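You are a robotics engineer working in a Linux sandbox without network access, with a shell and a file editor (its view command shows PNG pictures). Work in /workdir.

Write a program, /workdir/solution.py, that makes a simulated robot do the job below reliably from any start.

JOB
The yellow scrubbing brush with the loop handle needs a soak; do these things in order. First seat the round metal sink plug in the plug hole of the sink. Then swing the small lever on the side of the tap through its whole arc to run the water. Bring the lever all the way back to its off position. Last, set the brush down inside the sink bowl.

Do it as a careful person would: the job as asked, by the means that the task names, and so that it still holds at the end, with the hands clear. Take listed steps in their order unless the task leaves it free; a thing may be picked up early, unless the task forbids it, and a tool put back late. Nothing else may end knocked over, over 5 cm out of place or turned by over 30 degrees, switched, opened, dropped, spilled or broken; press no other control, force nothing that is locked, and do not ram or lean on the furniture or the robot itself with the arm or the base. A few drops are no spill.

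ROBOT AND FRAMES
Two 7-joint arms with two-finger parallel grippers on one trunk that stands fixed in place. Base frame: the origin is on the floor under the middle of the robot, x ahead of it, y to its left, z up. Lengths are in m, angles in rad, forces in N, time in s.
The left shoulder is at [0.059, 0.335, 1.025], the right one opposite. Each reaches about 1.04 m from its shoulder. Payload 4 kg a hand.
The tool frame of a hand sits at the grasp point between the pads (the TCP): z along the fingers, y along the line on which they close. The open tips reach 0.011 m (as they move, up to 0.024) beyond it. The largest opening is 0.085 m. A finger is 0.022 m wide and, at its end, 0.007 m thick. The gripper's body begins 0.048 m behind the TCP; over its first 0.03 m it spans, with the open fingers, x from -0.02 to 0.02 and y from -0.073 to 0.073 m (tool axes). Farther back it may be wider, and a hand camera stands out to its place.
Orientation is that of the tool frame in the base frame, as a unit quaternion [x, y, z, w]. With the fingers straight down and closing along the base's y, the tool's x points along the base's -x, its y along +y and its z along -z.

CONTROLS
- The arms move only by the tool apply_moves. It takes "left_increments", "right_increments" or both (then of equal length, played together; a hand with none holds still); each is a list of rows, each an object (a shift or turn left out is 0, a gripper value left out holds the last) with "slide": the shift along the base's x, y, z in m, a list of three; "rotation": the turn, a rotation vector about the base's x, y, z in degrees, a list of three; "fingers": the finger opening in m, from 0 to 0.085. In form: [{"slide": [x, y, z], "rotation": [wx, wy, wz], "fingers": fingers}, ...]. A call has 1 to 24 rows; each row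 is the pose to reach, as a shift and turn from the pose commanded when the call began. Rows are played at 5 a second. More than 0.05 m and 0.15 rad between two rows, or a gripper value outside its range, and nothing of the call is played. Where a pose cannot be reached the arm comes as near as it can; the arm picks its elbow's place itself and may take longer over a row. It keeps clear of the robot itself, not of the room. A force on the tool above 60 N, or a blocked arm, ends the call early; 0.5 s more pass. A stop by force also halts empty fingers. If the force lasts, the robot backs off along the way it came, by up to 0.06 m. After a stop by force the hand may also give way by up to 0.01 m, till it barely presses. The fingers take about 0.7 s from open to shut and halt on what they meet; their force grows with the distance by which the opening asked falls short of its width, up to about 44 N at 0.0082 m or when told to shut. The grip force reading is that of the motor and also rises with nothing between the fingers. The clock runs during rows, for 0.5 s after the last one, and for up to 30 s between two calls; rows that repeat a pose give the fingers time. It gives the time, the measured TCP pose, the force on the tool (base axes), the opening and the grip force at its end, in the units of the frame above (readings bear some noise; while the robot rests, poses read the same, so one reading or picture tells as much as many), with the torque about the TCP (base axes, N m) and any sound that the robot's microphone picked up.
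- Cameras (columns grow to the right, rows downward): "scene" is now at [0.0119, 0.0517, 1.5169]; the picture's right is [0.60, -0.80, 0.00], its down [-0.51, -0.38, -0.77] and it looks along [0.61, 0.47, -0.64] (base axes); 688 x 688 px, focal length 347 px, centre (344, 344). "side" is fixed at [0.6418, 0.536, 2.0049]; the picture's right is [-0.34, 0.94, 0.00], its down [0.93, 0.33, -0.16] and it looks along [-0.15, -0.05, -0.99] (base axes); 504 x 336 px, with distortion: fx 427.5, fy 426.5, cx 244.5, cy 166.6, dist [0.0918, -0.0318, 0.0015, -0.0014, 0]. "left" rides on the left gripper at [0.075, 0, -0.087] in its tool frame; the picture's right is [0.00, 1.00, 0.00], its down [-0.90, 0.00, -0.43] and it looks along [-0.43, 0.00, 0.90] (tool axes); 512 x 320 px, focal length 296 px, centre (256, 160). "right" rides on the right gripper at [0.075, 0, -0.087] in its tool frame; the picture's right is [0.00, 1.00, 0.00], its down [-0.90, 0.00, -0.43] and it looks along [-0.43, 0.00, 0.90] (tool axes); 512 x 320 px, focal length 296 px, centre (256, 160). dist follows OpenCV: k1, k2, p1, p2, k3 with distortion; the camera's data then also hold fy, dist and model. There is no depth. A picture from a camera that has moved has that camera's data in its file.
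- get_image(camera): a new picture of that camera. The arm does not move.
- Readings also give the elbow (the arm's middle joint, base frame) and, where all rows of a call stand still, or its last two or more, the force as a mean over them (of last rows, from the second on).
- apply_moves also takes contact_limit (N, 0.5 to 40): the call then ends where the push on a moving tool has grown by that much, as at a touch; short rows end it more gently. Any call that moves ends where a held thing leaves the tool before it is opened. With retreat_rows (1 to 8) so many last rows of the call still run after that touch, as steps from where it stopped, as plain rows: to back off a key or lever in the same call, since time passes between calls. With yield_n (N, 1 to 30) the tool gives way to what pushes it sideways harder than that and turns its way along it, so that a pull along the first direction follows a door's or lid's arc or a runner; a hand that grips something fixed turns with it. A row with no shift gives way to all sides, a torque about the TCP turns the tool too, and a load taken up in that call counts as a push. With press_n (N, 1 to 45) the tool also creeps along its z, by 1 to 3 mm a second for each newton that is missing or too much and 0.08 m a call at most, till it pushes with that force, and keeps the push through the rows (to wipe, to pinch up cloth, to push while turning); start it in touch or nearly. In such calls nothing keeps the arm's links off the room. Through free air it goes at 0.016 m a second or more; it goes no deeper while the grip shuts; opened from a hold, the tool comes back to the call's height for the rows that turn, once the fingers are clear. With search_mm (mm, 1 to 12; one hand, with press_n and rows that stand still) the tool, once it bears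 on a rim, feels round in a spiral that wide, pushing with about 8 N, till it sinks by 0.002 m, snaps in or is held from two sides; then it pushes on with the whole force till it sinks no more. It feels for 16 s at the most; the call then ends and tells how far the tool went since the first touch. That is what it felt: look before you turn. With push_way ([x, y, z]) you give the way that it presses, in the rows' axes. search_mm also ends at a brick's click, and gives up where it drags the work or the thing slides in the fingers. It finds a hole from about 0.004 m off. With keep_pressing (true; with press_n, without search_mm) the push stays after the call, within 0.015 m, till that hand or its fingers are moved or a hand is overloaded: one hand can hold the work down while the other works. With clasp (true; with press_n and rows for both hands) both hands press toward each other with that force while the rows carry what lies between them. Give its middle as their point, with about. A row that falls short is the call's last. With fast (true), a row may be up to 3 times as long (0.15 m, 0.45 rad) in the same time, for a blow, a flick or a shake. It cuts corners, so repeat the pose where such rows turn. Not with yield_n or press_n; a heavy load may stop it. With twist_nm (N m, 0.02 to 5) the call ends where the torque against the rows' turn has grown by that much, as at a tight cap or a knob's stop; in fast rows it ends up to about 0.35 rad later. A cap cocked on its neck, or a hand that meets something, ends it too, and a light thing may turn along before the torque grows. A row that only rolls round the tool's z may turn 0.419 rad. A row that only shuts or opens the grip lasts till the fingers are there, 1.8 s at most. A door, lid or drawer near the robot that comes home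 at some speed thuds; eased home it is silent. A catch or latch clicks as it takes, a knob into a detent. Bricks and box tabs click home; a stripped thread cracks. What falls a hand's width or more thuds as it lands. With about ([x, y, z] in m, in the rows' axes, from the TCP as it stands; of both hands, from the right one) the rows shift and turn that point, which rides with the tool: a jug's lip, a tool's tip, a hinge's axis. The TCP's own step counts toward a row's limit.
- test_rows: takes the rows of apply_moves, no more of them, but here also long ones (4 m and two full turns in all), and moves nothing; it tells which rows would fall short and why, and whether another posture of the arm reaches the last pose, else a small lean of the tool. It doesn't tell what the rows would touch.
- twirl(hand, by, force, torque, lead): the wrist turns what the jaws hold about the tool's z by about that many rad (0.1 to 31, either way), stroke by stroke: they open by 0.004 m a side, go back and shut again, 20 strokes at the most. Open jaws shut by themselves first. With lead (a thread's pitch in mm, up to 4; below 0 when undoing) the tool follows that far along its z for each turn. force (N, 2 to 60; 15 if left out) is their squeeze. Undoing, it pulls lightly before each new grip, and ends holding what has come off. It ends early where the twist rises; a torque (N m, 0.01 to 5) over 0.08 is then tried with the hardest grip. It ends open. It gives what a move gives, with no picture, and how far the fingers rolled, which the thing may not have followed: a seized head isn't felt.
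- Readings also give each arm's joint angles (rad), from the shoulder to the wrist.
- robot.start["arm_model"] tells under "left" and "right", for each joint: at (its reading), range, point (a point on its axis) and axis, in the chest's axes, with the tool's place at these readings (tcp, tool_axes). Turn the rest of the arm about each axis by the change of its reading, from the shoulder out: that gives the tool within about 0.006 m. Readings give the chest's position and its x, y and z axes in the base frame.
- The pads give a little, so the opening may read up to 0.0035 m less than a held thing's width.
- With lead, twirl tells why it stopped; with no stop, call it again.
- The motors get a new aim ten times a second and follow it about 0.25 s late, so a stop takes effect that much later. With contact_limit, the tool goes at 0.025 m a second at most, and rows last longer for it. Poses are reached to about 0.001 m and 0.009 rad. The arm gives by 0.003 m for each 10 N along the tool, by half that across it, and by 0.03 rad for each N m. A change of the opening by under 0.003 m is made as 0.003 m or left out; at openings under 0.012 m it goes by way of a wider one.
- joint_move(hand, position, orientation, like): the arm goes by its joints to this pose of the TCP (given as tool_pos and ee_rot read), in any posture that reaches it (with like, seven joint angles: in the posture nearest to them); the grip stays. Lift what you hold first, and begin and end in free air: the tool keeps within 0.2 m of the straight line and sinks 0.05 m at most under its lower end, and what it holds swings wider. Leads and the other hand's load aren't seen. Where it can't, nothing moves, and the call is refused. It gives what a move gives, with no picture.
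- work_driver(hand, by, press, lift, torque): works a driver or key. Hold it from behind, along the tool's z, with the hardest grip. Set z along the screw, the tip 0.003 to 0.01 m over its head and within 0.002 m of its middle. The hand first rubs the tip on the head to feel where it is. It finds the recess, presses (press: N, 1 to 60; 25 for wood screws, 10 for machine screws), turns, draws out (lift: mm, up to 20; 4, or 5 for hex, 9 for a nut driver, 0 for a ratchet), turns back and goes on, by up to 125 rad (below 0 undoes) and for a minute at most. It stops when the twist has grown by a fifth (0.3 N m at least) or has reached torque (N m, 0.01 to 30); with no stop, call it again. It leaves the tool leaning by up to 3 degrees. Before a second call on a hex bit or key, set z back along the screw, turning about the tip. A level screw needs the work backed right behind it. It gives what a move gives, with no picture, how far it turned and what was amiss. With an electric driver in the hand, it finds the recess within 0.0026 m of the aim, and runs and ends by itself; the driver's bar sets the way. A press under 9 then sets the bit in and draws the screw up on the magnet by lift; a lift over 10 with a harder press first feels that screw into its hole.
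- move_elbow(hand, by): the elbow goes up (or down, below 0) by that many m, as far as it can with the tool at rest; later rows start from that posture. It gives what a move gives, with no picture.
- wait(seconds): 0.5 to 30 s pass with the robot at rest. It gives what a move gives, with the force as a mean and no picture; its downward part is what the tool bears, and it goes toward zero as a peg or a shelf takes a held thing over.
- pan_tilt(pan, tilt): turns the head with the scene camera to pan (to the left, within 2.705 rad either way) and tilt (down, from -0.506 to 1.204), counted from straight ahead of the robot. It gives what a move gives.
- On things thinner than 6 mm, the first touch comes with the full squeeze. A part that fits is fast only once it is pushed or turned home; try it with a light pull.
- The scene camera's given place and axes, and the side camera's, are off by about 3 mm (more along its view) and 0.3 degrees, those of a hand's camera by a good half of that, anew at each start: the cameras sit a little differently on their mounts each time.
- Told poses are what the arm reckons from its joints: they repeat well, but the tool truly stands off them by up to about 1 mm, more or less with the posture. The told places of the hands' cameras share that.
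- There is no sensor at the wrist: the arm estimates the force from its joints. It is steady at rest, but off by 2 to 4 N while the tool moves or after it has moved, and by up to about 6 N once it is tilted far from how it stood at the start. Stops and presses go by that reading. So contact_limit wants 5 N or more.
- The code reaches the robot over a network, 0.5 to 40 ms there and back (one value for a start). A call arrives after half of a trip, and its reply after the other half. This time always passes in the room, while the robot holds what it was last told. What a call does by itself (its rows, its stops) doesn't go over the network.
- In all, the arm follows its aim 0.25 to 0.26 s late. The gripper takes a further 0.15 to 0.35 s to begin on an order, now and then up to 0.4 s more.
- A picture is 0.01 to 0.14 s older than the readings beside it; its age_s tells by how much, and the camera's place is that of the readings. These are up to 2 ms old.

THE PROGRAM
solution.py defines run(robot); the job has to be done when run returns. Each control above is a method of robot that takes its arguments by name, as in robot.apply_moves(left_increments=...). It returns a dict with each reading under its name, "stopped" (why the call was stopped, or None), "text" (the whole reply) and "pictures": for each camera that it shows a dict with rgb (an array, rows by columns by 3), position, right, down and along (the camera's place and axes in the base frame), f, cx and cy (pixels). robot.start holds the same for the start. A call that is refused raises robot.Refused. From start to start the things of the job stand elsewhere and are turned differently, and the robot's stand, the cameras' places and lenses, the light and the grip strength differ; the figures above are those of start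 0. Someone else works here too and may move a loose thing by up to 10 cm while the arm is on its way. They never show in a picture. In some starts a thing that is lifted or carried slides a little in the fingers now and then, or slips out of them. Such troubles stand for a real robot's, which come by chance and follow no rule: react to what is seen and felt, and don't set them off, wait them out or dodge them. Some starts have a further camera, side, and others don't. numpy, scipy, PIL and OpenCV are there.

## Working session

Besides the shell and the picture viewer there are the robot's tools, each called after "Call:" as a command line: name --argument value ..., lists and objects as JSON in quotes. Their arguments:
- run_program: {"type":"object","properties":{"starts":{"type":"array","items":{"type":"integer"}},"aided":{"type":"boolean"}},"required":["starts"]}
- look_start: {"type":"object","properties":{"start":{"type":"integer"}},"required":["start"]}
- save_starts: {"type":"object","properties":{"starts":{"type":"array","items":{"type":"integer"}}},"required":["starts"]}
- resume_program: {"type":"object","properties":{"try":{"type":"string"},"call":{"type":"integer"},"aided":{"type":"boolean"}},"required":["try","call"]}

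Start 0 reads:
time: 0.0
left_tool_pos: [0.3589, 0.4541, 1.1573]
left_ee_rot: [0.0, 1.0, -0.001, 0.0]
left_force: [0.0, 0.0, 0.0]
left_ft_torque: [0.0, 0.0, 0.0]
left_opening: 0.0853
left_grasp_force: 0.0
left_joint angles: [-0.164, 0.017, 0.243, 1.485, -0.005, 1.639, -2.737]
left_elbow: [0.068, 0.3369, 1.4449]
right_tool_pos: [0.3753, 0.0245, 1.2236]
right_ee_rot: [-0.001, 1.0, 0.0, 0.001]
right_force: [0.0, 0.0, 0.0]
right_ft_torque: [0.0, 0.0, 0.0]
right_opening: 0.0853
right_grasp_force: 0.0
right_joint angles: [0.867, 0.464, 0.063, 0.674, -0.031, 2.004, 2.32]
right_elbow: [0.1861, -0.1899, 1.401]
chest position: [0.0, -0.0001, 1.0249]
chest axes: [[1.0, 0.0, 0.0], [0.0, 1.0, 0.0], [0.0, 0.0, 1.0]]
head pan, tilt: [0.649, 0.689]
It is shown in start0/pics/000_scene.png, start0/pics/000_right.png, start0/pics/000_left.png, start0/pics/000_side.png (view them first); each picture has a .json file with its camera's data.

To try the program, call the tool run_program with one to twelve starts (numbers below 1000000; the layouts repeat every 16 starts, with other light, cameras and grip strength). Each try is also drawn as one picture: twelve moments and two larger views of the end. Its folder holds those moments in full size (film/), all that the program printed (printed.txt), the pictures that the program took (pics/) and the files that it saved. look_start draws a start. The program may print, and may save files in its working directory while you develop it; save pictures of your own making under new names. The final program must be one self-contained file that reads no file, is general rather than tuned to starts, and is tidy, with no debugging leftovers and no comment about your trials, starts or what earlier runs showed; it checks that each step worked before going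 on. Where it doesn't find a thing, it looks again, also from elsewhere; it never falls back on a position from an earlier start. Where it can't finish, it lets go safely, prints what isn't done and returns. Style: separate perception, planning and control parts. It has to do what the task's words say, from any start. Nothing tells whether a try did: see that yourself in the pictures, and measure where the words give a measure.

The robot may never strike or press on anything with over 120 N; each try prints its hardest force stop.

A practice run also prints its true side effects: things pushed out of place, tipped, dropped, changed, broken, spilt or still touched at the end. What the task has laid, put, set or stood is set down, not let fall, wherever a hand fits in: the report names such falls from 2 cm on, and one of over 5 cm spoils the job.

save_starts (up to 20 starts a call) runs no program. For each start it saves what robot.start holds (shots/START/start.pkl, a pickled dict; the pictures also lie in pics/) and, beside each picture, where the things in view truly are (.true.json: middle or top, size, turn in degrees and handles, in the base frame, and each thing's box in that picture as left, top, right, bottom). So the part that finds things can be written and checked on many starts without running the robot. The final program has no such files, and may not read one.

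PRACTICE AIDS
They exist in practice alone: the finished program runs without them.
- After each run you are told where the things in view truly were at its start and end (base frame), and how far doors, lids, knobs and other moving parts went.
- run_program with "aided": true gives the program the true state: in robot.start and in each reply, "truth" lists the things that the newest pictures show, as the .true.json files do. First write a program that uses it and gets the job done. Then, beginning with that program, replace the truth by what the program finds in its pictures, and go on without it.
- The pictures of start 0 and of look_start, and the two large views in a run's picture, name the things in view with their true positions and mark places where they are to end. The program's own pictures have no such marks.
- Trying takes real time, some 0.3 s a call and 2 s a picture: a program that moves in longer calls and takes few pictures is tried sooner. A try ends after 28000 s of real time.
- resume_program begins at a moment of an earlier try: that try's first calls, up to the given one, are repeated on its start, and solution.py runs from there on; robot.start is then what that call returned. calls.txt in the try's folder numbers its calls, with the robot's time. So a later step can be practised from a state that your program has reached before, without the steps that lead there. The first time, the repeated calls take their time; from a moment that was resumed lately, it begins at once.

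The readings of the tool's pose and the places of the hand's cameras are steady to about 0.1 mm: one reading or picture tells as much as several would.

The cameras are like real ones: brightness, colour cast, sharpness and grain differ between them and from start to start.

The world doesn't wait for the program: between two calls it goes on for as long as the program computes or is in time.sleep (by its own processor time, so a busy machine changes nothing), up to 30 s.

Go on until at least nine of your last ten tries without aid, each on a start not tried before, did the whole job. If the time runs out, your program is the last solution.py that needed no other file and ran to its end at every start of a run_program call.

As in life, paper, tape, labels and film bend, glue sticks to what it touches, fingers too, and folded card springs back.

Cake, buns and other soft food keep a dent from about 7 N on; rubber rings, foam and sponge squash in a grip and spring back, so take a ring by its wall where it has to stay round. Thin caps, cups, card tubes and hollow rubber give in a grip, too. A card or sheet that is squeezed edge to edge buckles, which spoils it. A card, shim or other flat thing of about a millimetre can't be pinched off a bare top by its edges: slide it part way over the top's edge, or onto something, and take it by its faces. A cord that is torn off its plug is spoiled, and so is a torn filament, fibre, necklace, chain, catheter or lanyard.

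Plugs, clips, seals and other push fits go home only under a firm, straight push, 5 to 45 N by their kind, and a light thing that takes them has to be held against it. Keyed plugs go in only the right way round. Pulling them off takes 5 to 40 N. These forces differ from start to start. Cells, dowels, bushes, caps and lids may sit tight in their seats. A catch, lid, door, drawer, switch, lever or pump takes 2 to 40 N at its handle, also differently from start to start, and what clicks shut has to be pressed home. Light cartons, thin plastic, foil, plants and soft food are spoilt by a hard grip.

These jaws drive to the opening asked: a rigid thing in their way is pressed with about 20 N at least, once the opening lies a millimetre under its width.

```bash
cd /workdir; ls -laR . | head -50; cat start0/pics/*.json; nproc; free -g; python3 -V
```

```text
.:
total 16
drwxr-xr-x  4 agent agent 4096 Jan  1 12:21 .
drwxr-xr-x 22 root  root  4096 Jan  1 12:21 ..
drwxr-xr-x  2 agent agent 4096 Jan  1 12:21 pics
drwxr-xr-x  3 agent agent 4096 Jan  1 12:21 start0

./pics:
total 8
drwxr-xr-x 2 agent agent 4096 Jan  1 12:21 .
drwxr-xr-x 4 agent agent 4096 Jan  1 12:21 ..

./start0:
total 12
drwxr-xr-x 3 agent agent 4096 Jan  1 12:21 .
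drwxr-xr-x 4 agent agent 4096 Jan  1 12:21 ..
drwxr-xr-x 2 agent agent 4096 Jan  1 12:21 pics

./start0/pics:
total 1356
drwxr-xr-x 2 agent agent   4096 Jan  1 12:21 .
drwxr-xr-x 3 agent agent   4096 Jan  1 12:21 ..
-rw-r--r-- 1 agent agent    194 Jan  1  1970 000_left.json
-rw-r--r-- 1 agent agent 237675 Jan  1  1970 000_left.png
-rw-r--r-- 1 agent agent    192 Jan  1  1970 000_right.json
-rw-r--r-- 1 agent agent 236957 Jan  1  1970 000_right.png
-rw-r--r-- 1 agent agent    196 Jan  1  1970 000_scene.json
-rw-r--r-- 1 agent agent 640675 Jan  1  1970 000_scene.png
-rw-r--r-- 1 agent agent    276 Jan  1  1970 000_side.json
-rw-r--r-- 1 agent agent 239621 Jan  1  1970 000_side.png
{"position": [0.2843, 0.4547, 1.2439], "right": [-0.0008, 1.0, -0.0002], "down": [0.903, 0.0007, 0.4297], "along": [0.4297, 0.0001, -0.903], "f": 296.0, "cx": 256.0, "cy": 160.0, "age_s": 0.034}{"position": [0.3006, 0.0248, 1.31], "right": [-0.002, 1.0, 0.0018], "down": [0.9023, 0.0011, 0.4312], "along": [0.4312, 0.0025, -0.9023], "f": 296.0, "cx": 256.0, "cy": 160.0, "age_s": 0.025}{"position": [0.0119, 0.0517, 1.5169], "right": [0.605, -0.7962, 0.0], "down": [-0.5064, -0.3848, -0.7717], "along": [0.6144, 0.4668, -0.636], "f": 347.1, "cx": 344.0, "cy": 344.0, "age_s": 0.024}{"position": [0.6418, 0.536, 2.0049], "right": [-0.3375, 0.9413, 0.0], "down": [0.9298, 0.3334, -0.1558], "along": [-0.1467, -0.0526, -0.9878], "f": 427.5, "cx": 244.5, "cy": 166.6, "fy": 426.5, "dist": [0.0918, -0.0318, 0.0015, -0.0014, 0], "model": "radial", "age_s": 0.063}2
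               total        used        free      shared  buff/cache   available
Mem:               3           0           3           0           0           3
Swap:              0           0           0
Python 3.13.15
```

View /workdir/start0/pics/000_scene.png

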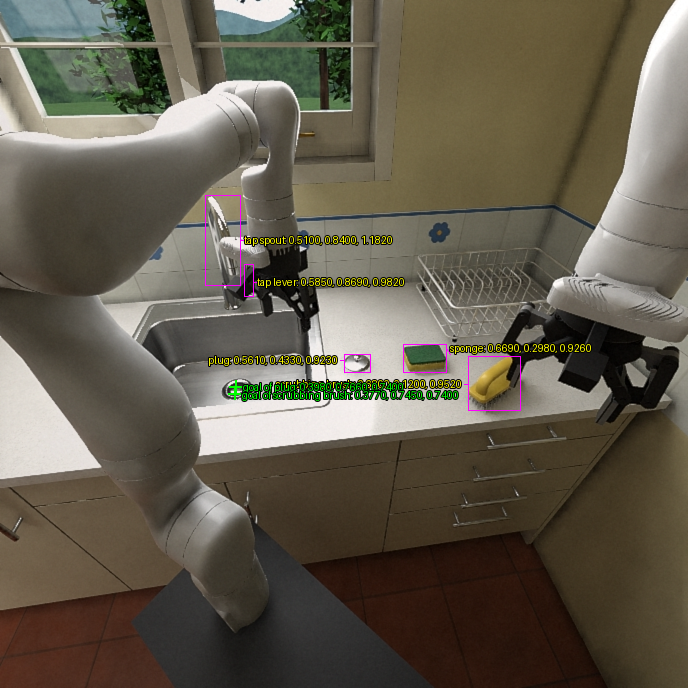

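View /workdir/start0/pics/000_right.png

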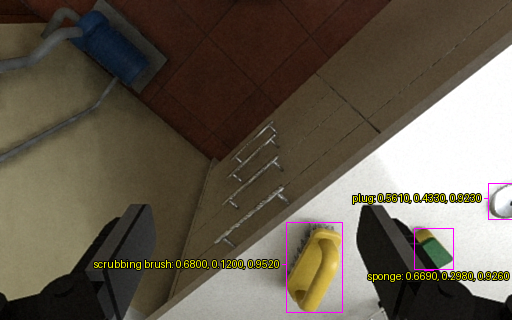

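View /workdir/start0/pics/000_left.png

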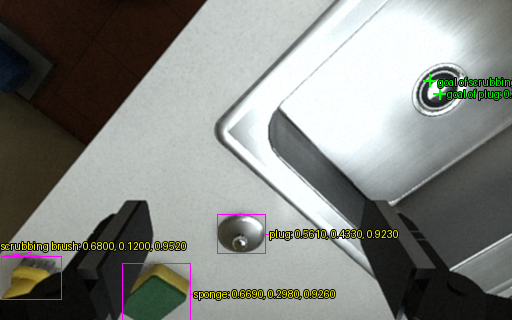

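View /workdir/start0/pics/000_side.png

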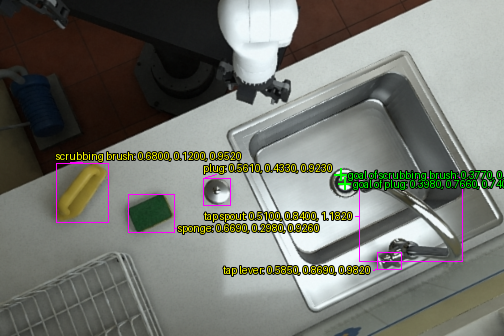

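Call:
save_starts --starts '[0,1,2,3,4,5,6,7,8,9,10,11,12,13,14,15]'

```text
shots/0: start.pkl, pics/000_scene.true.json, pics/000_right.true.json, pics/000_left.true.json, pics/000_side.true.json
shots/1: start.pkl, pics/000_scene.true.json, pics/000_right.true.json, pics/000_left.true.json, pics/000_side.true.json
shots/2: start.pkl, pics/000_scene.true.json, pics/000_right.true.json, pics/000_left.true.json, pics/000_side.true.json
shots/3: start.pkl, pics/000_scene.true.json, pics/000_right.true.json, pics/000_left.true.json, pics/000_side.true.json
shots/4: start.pkl, pics/000_scene.true.json, pics/000_right.true.json, pics/000_left.true.json, pics/000_side.true.json
shots/5: start.pkl, pics/000_scene.true.json, pics/000_right.true.json, pics/000_left.true.json, pics/000_side.true.json
shots/6: start.pkl, pics/000_scene.true.json, pics/000_right.true.json, pics/000_left.true.json, pics/000_side.true.json
shots/7: start.pkl, pics/000_scene.true.json, pics/000_right.true.json, pics/000_left.true.json, pics/000_side.true.json
shots/8: start.pkl, pics/000_scene.true.json, pics/000_right.true.json, pics/000_left.true.json, pics/000_side.true.json
shots/9: start.pkl, pics/000_scene.true.json, pics/000_right.true.json, pics/000_left.true.json, pics/000_side.true.json
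shots/10: start.pkl, pics/000_scene.true.json, pics/000_right.true.json, pics/000_left.true.json, pics/000_side.true.json
shots/11: start.pkl, pics/000_scene.true.json, pics/000_right.true.json, pics/000_left.true.json, pics/000_side.true.json
shots/12: start.pkl, pics/000_scene.true.json, pics/000_right.true.json, pics/000_left.true.json, pics/000_side.true.json
shots/13: start.pkl, pics/000_scene.true.json, pics/000_right.true.json, pics/000_left.true.json, pics/000_side.true.json
shots/14: start.pkl, pics/000_scene.true.json, pics/000_right.true.json, pics/000_left.true.json, pics/000_side.true.json
shots/15: start.pkl, pics/000_scene.true.json, pics/000_right.true.json, pics/000_left.true.json, pics/000_side.true.json
```

```bash
cd /workdir; ls -R . | head -60; pip list 2>/dev/null
```

```text
.:
pics
shots
start0

./pics:

./shots:
0
1
10
11
12
13
14
15
2
3
4
5
6
7
8
9

./shots/0:
pics
start.pkl

./shots/0/pics:
000_left.json
000_left.png
000_left.true.json
000_right.json
000_right.png
000_right.true.json
000_scene.json
000_scene.png
000_scene.true.json
000_side.json
000_side.png
000_side.true.json

./shots/1:
pics
start.pkl

./shots/1/pics:
000_left.json
000_left.png
000_left.true.json
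000_right.json
000_right.png
000_right.true.json
000_scene.json
000_scene.png
000_scene.true.json
000_side.json
000_side.png
000_side.true.json
```

```bash
cd /workdir; cat shots/0/pics/000_scene.true.json; echo; python3 -c "
import pickle
s=pickle.load(open('shots/0/start.pkl','rb'))
for k,v in s.items():
    if k=='pictures':
        for c,p in v.items(): print(c,{a:(b if a!='rgb' else b.shape) for a,b in p.items()})
    else: print(k,repr(v))
import numpy,scipy,cv2,PIL
print(numpy.__version__,scipy.__version__,cv2.__version__,PIL.__version__)
"; python3 -c "import matplotlib" ; python3 -c "import torch"; python3 -c "import sklearn"; which gcc g++
```

```text
{"time_s": 0.0, "things": [{"name": "plug", "centre": [0.561, 0.433, 0.923], "size": [0.068, 0.068, 0.027], "yaw": -93.0, "tilt": 0, "foot_top_z": [0.91, 0.937], "handles": [[0.561, 0.433, 0.932]], "box": [344, 354, 370, 372]}, {"name": "kitchen sink plug hole", "top": [0.398, 0.766, 0.74], "size": [0.024, 0.024], "yaw": -45.0}, {"name": "tap lever", "centre": [0.585, 0.869, 0.982], "handles": [[0.589, 0.865, 1.048]], "moves": "turns", "axis": [0.71, -0.71, 0.0], "pivot": [0.576, 0.878, 0.962], "now": -0.0, "shut_open": [0.0, 40.0], "box": [244, 264, 253, 296]}, {"name": "scrubbing brush", "centre": [0.68, 0.12, 0.952], "size": [0.163, 0.063, 0.084], "yaw": -15.0, "tilt": 0, "foot_top_z": [0.91, 0.994], "handles": [[0.671, 0.122, 0.985]], "box": [468, 356, 520, 410]}, {"name": "sink bowl inside", "top": [0.377, 0.745, 0.74], "size": [0.436, 0.346], "yaw": -45.0}, {"name": "tap spout", "centre": [0.51, 0.84, 1.182], "handles": [[0.463, 0.739, 1.146]], "moves": "turns", "axis": [0.0, 0.0, 1.0], "pivot": [0.543, 0.911, 1.002], "now": 20.0, "shut_open": [0.0, 60.0], "box": [205, 195, 240, 285]}, {"name": "sponge", "centre":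 [0.669, 0.298, 0.926], "corners": [[0.616, 0.309, 0.913], [0.679, 0.246, 0.939], [0.722, 0.288, 0.913], [0.658, 0.351, 0.913]], "top_z": 0.942, "box": [403, 344, 446, 372]}]}
stopped None
text 'time: 0.0\nleft_tool_pos: [0.3589, 0.4541, 1.1573]\nleft_ee_rot: [0.0, 1.0, -0.001, 0.0]\nleft_force: [0.0, 0.0, 0.0]\nleft_ft_torque: [0.0, 0.0, 0.0]\nleft_opening: 0.0853\nleft_grasp_force: 0.0\nleft_joint angles: [-0.164, 0.017, 0.243, 1.485, -0.005, 1.639, -2.737]\nleft_elbow: [0.068, 0.3369, 1.4449]\nright_tool_pos: [0.3753, 0.0245, 1.2236]\nright_ee_rot: [-0.001, 1.0, 0.0, 0.001]\nright_force: [0.0, 0.0, 0.0]\nright_ft_torque: [0.0, 0.0, 0.0]\nright_opening: 0.0853\nright_grasp_force: 0.0\nright_joint angles: [0.867, 0.464, 0.063, 0.674, -0.031, 2.004, 2.32]\nright_elbow: [0.1861, -0.1899, 1.401]\nchest position: [0.0, -0.0001, 1.0249]\nchest axes: [[1.0, 0.0, 0.0], [0.0, 1.0, 0.0], [0.0, 0.0, 1.0]]\nhead pan, tilt: [0.649, 0.689]'
time 0.0
left_tool_pos [0.3589, 0.4541, 1.1573]
left_ee_rot [0.0, 1.0, -0.001, 0.0]
left_force [0.0, 0.0, 0.0]
left_ft_torque [0.0, 0.0, 0.0]
left_opening 0.0853
left_grasp_force 0.0
left_joint angles [-0.164, 0.017, 0.243, 1.485, -0.005, 1.639, -2.737]
left_elbow [0.068, 0.3369, 1.4449]
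right_tool_pos [0.3753, 0.0245, 1.2236]
right_ee_rot [-0.001, 1.0, 0.0, 0.001]
right_force [0.0, 0.0, 0.0]
right_ft_torque [0.0, 0.0, 0.0]
right_opening 0.0853
right_grasp_force 0.0
right_joint angles [0.867, 0.464, 0.063, 0.674, -0.031, 2.004, 2.32]
right_elbow [0.1861, -0.1899, 1.401]
chest position [0.0, -0.0001, 1.0249]
chest axes [[1.0, 0.0, 0.0], [0.0, 1.0, 0.0], [0.0, 0.0, 1.0]]
head pan, tilt [0.649, 0.689]
scene {'position': array([0.0119, 0.0517, 1.5169]), 'right': array([ 0.605 , -0.7962,  0.    ]), 'down': array([-0.5064, -0.3848, -0.7717]), 'along': array([ 0.6144,  0.4668, -0.636 ]), 'f': 347.1, 'cx': 344.0, 'cy': 344.0, 'age_s': 0.024, 'rgb': (688, 688, 3)}
right {'position': array([0.3006, 0.0248, 1.31  ]), 'right': array([-0.002 ,  1.    ,  0.0018]), 'down': array([0.9023, 0.0011, 0.4312]), 'along': array([ 0.4312,  0.0025, -0.9023]), 'f': 296.0, 'cx': 256.0, 'cy': 160.0, 'age_s': 0.025, 'rgb': (320, 512, 3)}
left {'position': array([0.2843, 0.4547, 1.2439]), 'right': array([-8.e-04,  1.e+00, -2.e-04]), 'down': array([9.030e-01, 7.000e-04, 4.297e-01]), 'along': array([ 4.297e-01,  1.000e-04, -9.030e-01]), 'f': 296.0, 'cx': 256.0, 'cy': 160.0, 'age_s': 0.034, 'rgb': (320, 512, 3)}
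side {'position': array([0.6418, 0.536 , 2.0049]), 'right': array([-0.3375,  0.9413,  0.    ]), 'down': array([ 0.9298,  0.3334, -0.1558]), 'along': array([-0.1467, -0.0526, -0.9878]), 'f': 427.5, 'cx': 244.5, 'cy': 166.6, 'fy': 426.5, 'dist': array([ 0.0918, -0.0318,  0.0015, -0.0014,  0.    ]), 'model': 'radial', 'age_s': 0.063, 'rgb': (336, 504, 3)}
arm_model {'left': {'at': [-0.16354, 0.01798, 0.2419, 1.48528, -0.00506, 1.63974, -2.73668], 'range': [[-3.05433, 3.05433], [-2.19911, 2.19911], [-3.05433, 3.05433], [0.03491, 2.53073], [-3.05433, 3.05433], [-2.04204, 2.04204], [-3.05433, 3.05433]], 'point': [[0.06, 0.33, -0.1284], [0.0591, 0.3353, 0.0], [0.0618, 0.3422, 0.2103], [0.0681, 0.337, 0.4207], [0.2617, 0.4131, 0.4348], [0.3589, 0.4546, 0.442], [0.3589, 0.4543, 0.2746]], 'axis': [[0.0, 0.0, -1.0], [-0.1629, 0.9866, 0.0], [0.0178, 0.0029, 0.9998], [-0.3945, 0.9189, 0.0043], [0.9169, 0.3933, 0.068], [-0.3942, 0.919, -0.0007], [-0.0005, -0.0009, -1.0]], 'slides': [False, False, False, False, False, False, False], 'tcp': [0.3588, 0.4541, 0.1325], 'tool_axes': [[-1.0, -0.0003, 0.0005], [-0.0003, 1.0, -0.0009], [-0.0005, -0.0009, -1.0]]}, 'right': {'at': [0.86743, 0.46391, 0.06266, 0.673, -0.03054, 2.00399, 2.31867], 'range': [[-3.05433, 3.05433], [-2.19911, 2.19911], [-3.05433, 3.05433], [0.03491, 2.53073], [-3.05433, 3.05433], [-2.04204, 2.04204], [-3.05433, 3.05433]], 'point': [[0.06, -0.33, -0.1284], [0.0641, -0.3335, 0.0], [0.1299, -0.2658, 0.1881], [0.1861, -0.1896, 0.3761], [0.3099, -0.0464, 0.4637], [0.375, 0.0242, 0.5083], [0.3751, 0.0245, 0.3408]], 'axis': [[0.0, 0.0, 1.0], [-0.7626, 0.6468, 0.0], [-0.2895, -0.3413, -0.8943], [-0.7249, 0.6882, -0.028], [-0.6159, -0.6659, -0.4209], [-0.734, 0.6791, -0.0002], [-0.0011, -0.0008, 1.0]], 'slides': [False, False, False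, False, False, False, False], 'tcp': [0.3752, 0.0246, 0.1988], 'tool_axes': [[-1.0, -0.0013, -0.0011], [-0.0013, 1.0, 0.0008], [0.0011, 0.0008, -1.0]]}}
2.3.5 1.16.1 4.12.0 12.3.0Traceback (most recent call last):
  File "<string>", line 1, in <module>
    import matplotlib
ModuleNotFoundError: No module named 'matplotlib'
Traceback (most recent call last):
  File "<string>", line 1, in <module>
    import torch
ModuleNotFoundError: No module named 'torch'
Traceback (most recent call last):
  File "<string>", line 1, in <module>
    import sklearn
ModuleNotFoundError: No module named 'sklearn'
which: no gcc in (/usr/local/sbin:/usr/local/bin:/usr/sbin:/usr/bin:/sbin:/bin)
which: no g++ in (/usr/local/sbin:/usr/local/bin:/usr/sbin:/usr/bin:/sbin:/bin)
```

```bash
cd /workdir; mkdir -p tmp; python3 -c "
from PIL import Image, ImageDraw
for g in range(4):
    M=Image.new('RGB',(1376,1376))
    for i in range(4):
        s=g*4+i
        im=Image.open(f'shots/{s}/pics/000_scene.png').convert('RGB'); print(im.size)
        ImageDraw.Draw(im).text((5,5),str(s),fill=(255,0,0))
        M.paste(im,((i%2)*688,(i//2)*688))
    M.save(f'tmp/scene{g}.png')
"
```

```text
(688, 688)
(688, 688)
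(688, 688)
(688, 688)
(688, 688)
(688, 688)
(688, 688)
(688, 688)
(688, 688)
(688, 688)
(688, 688)
(688, 688)
(688, 688)
(688, 688)
(688, 688)
(688, 688)
```

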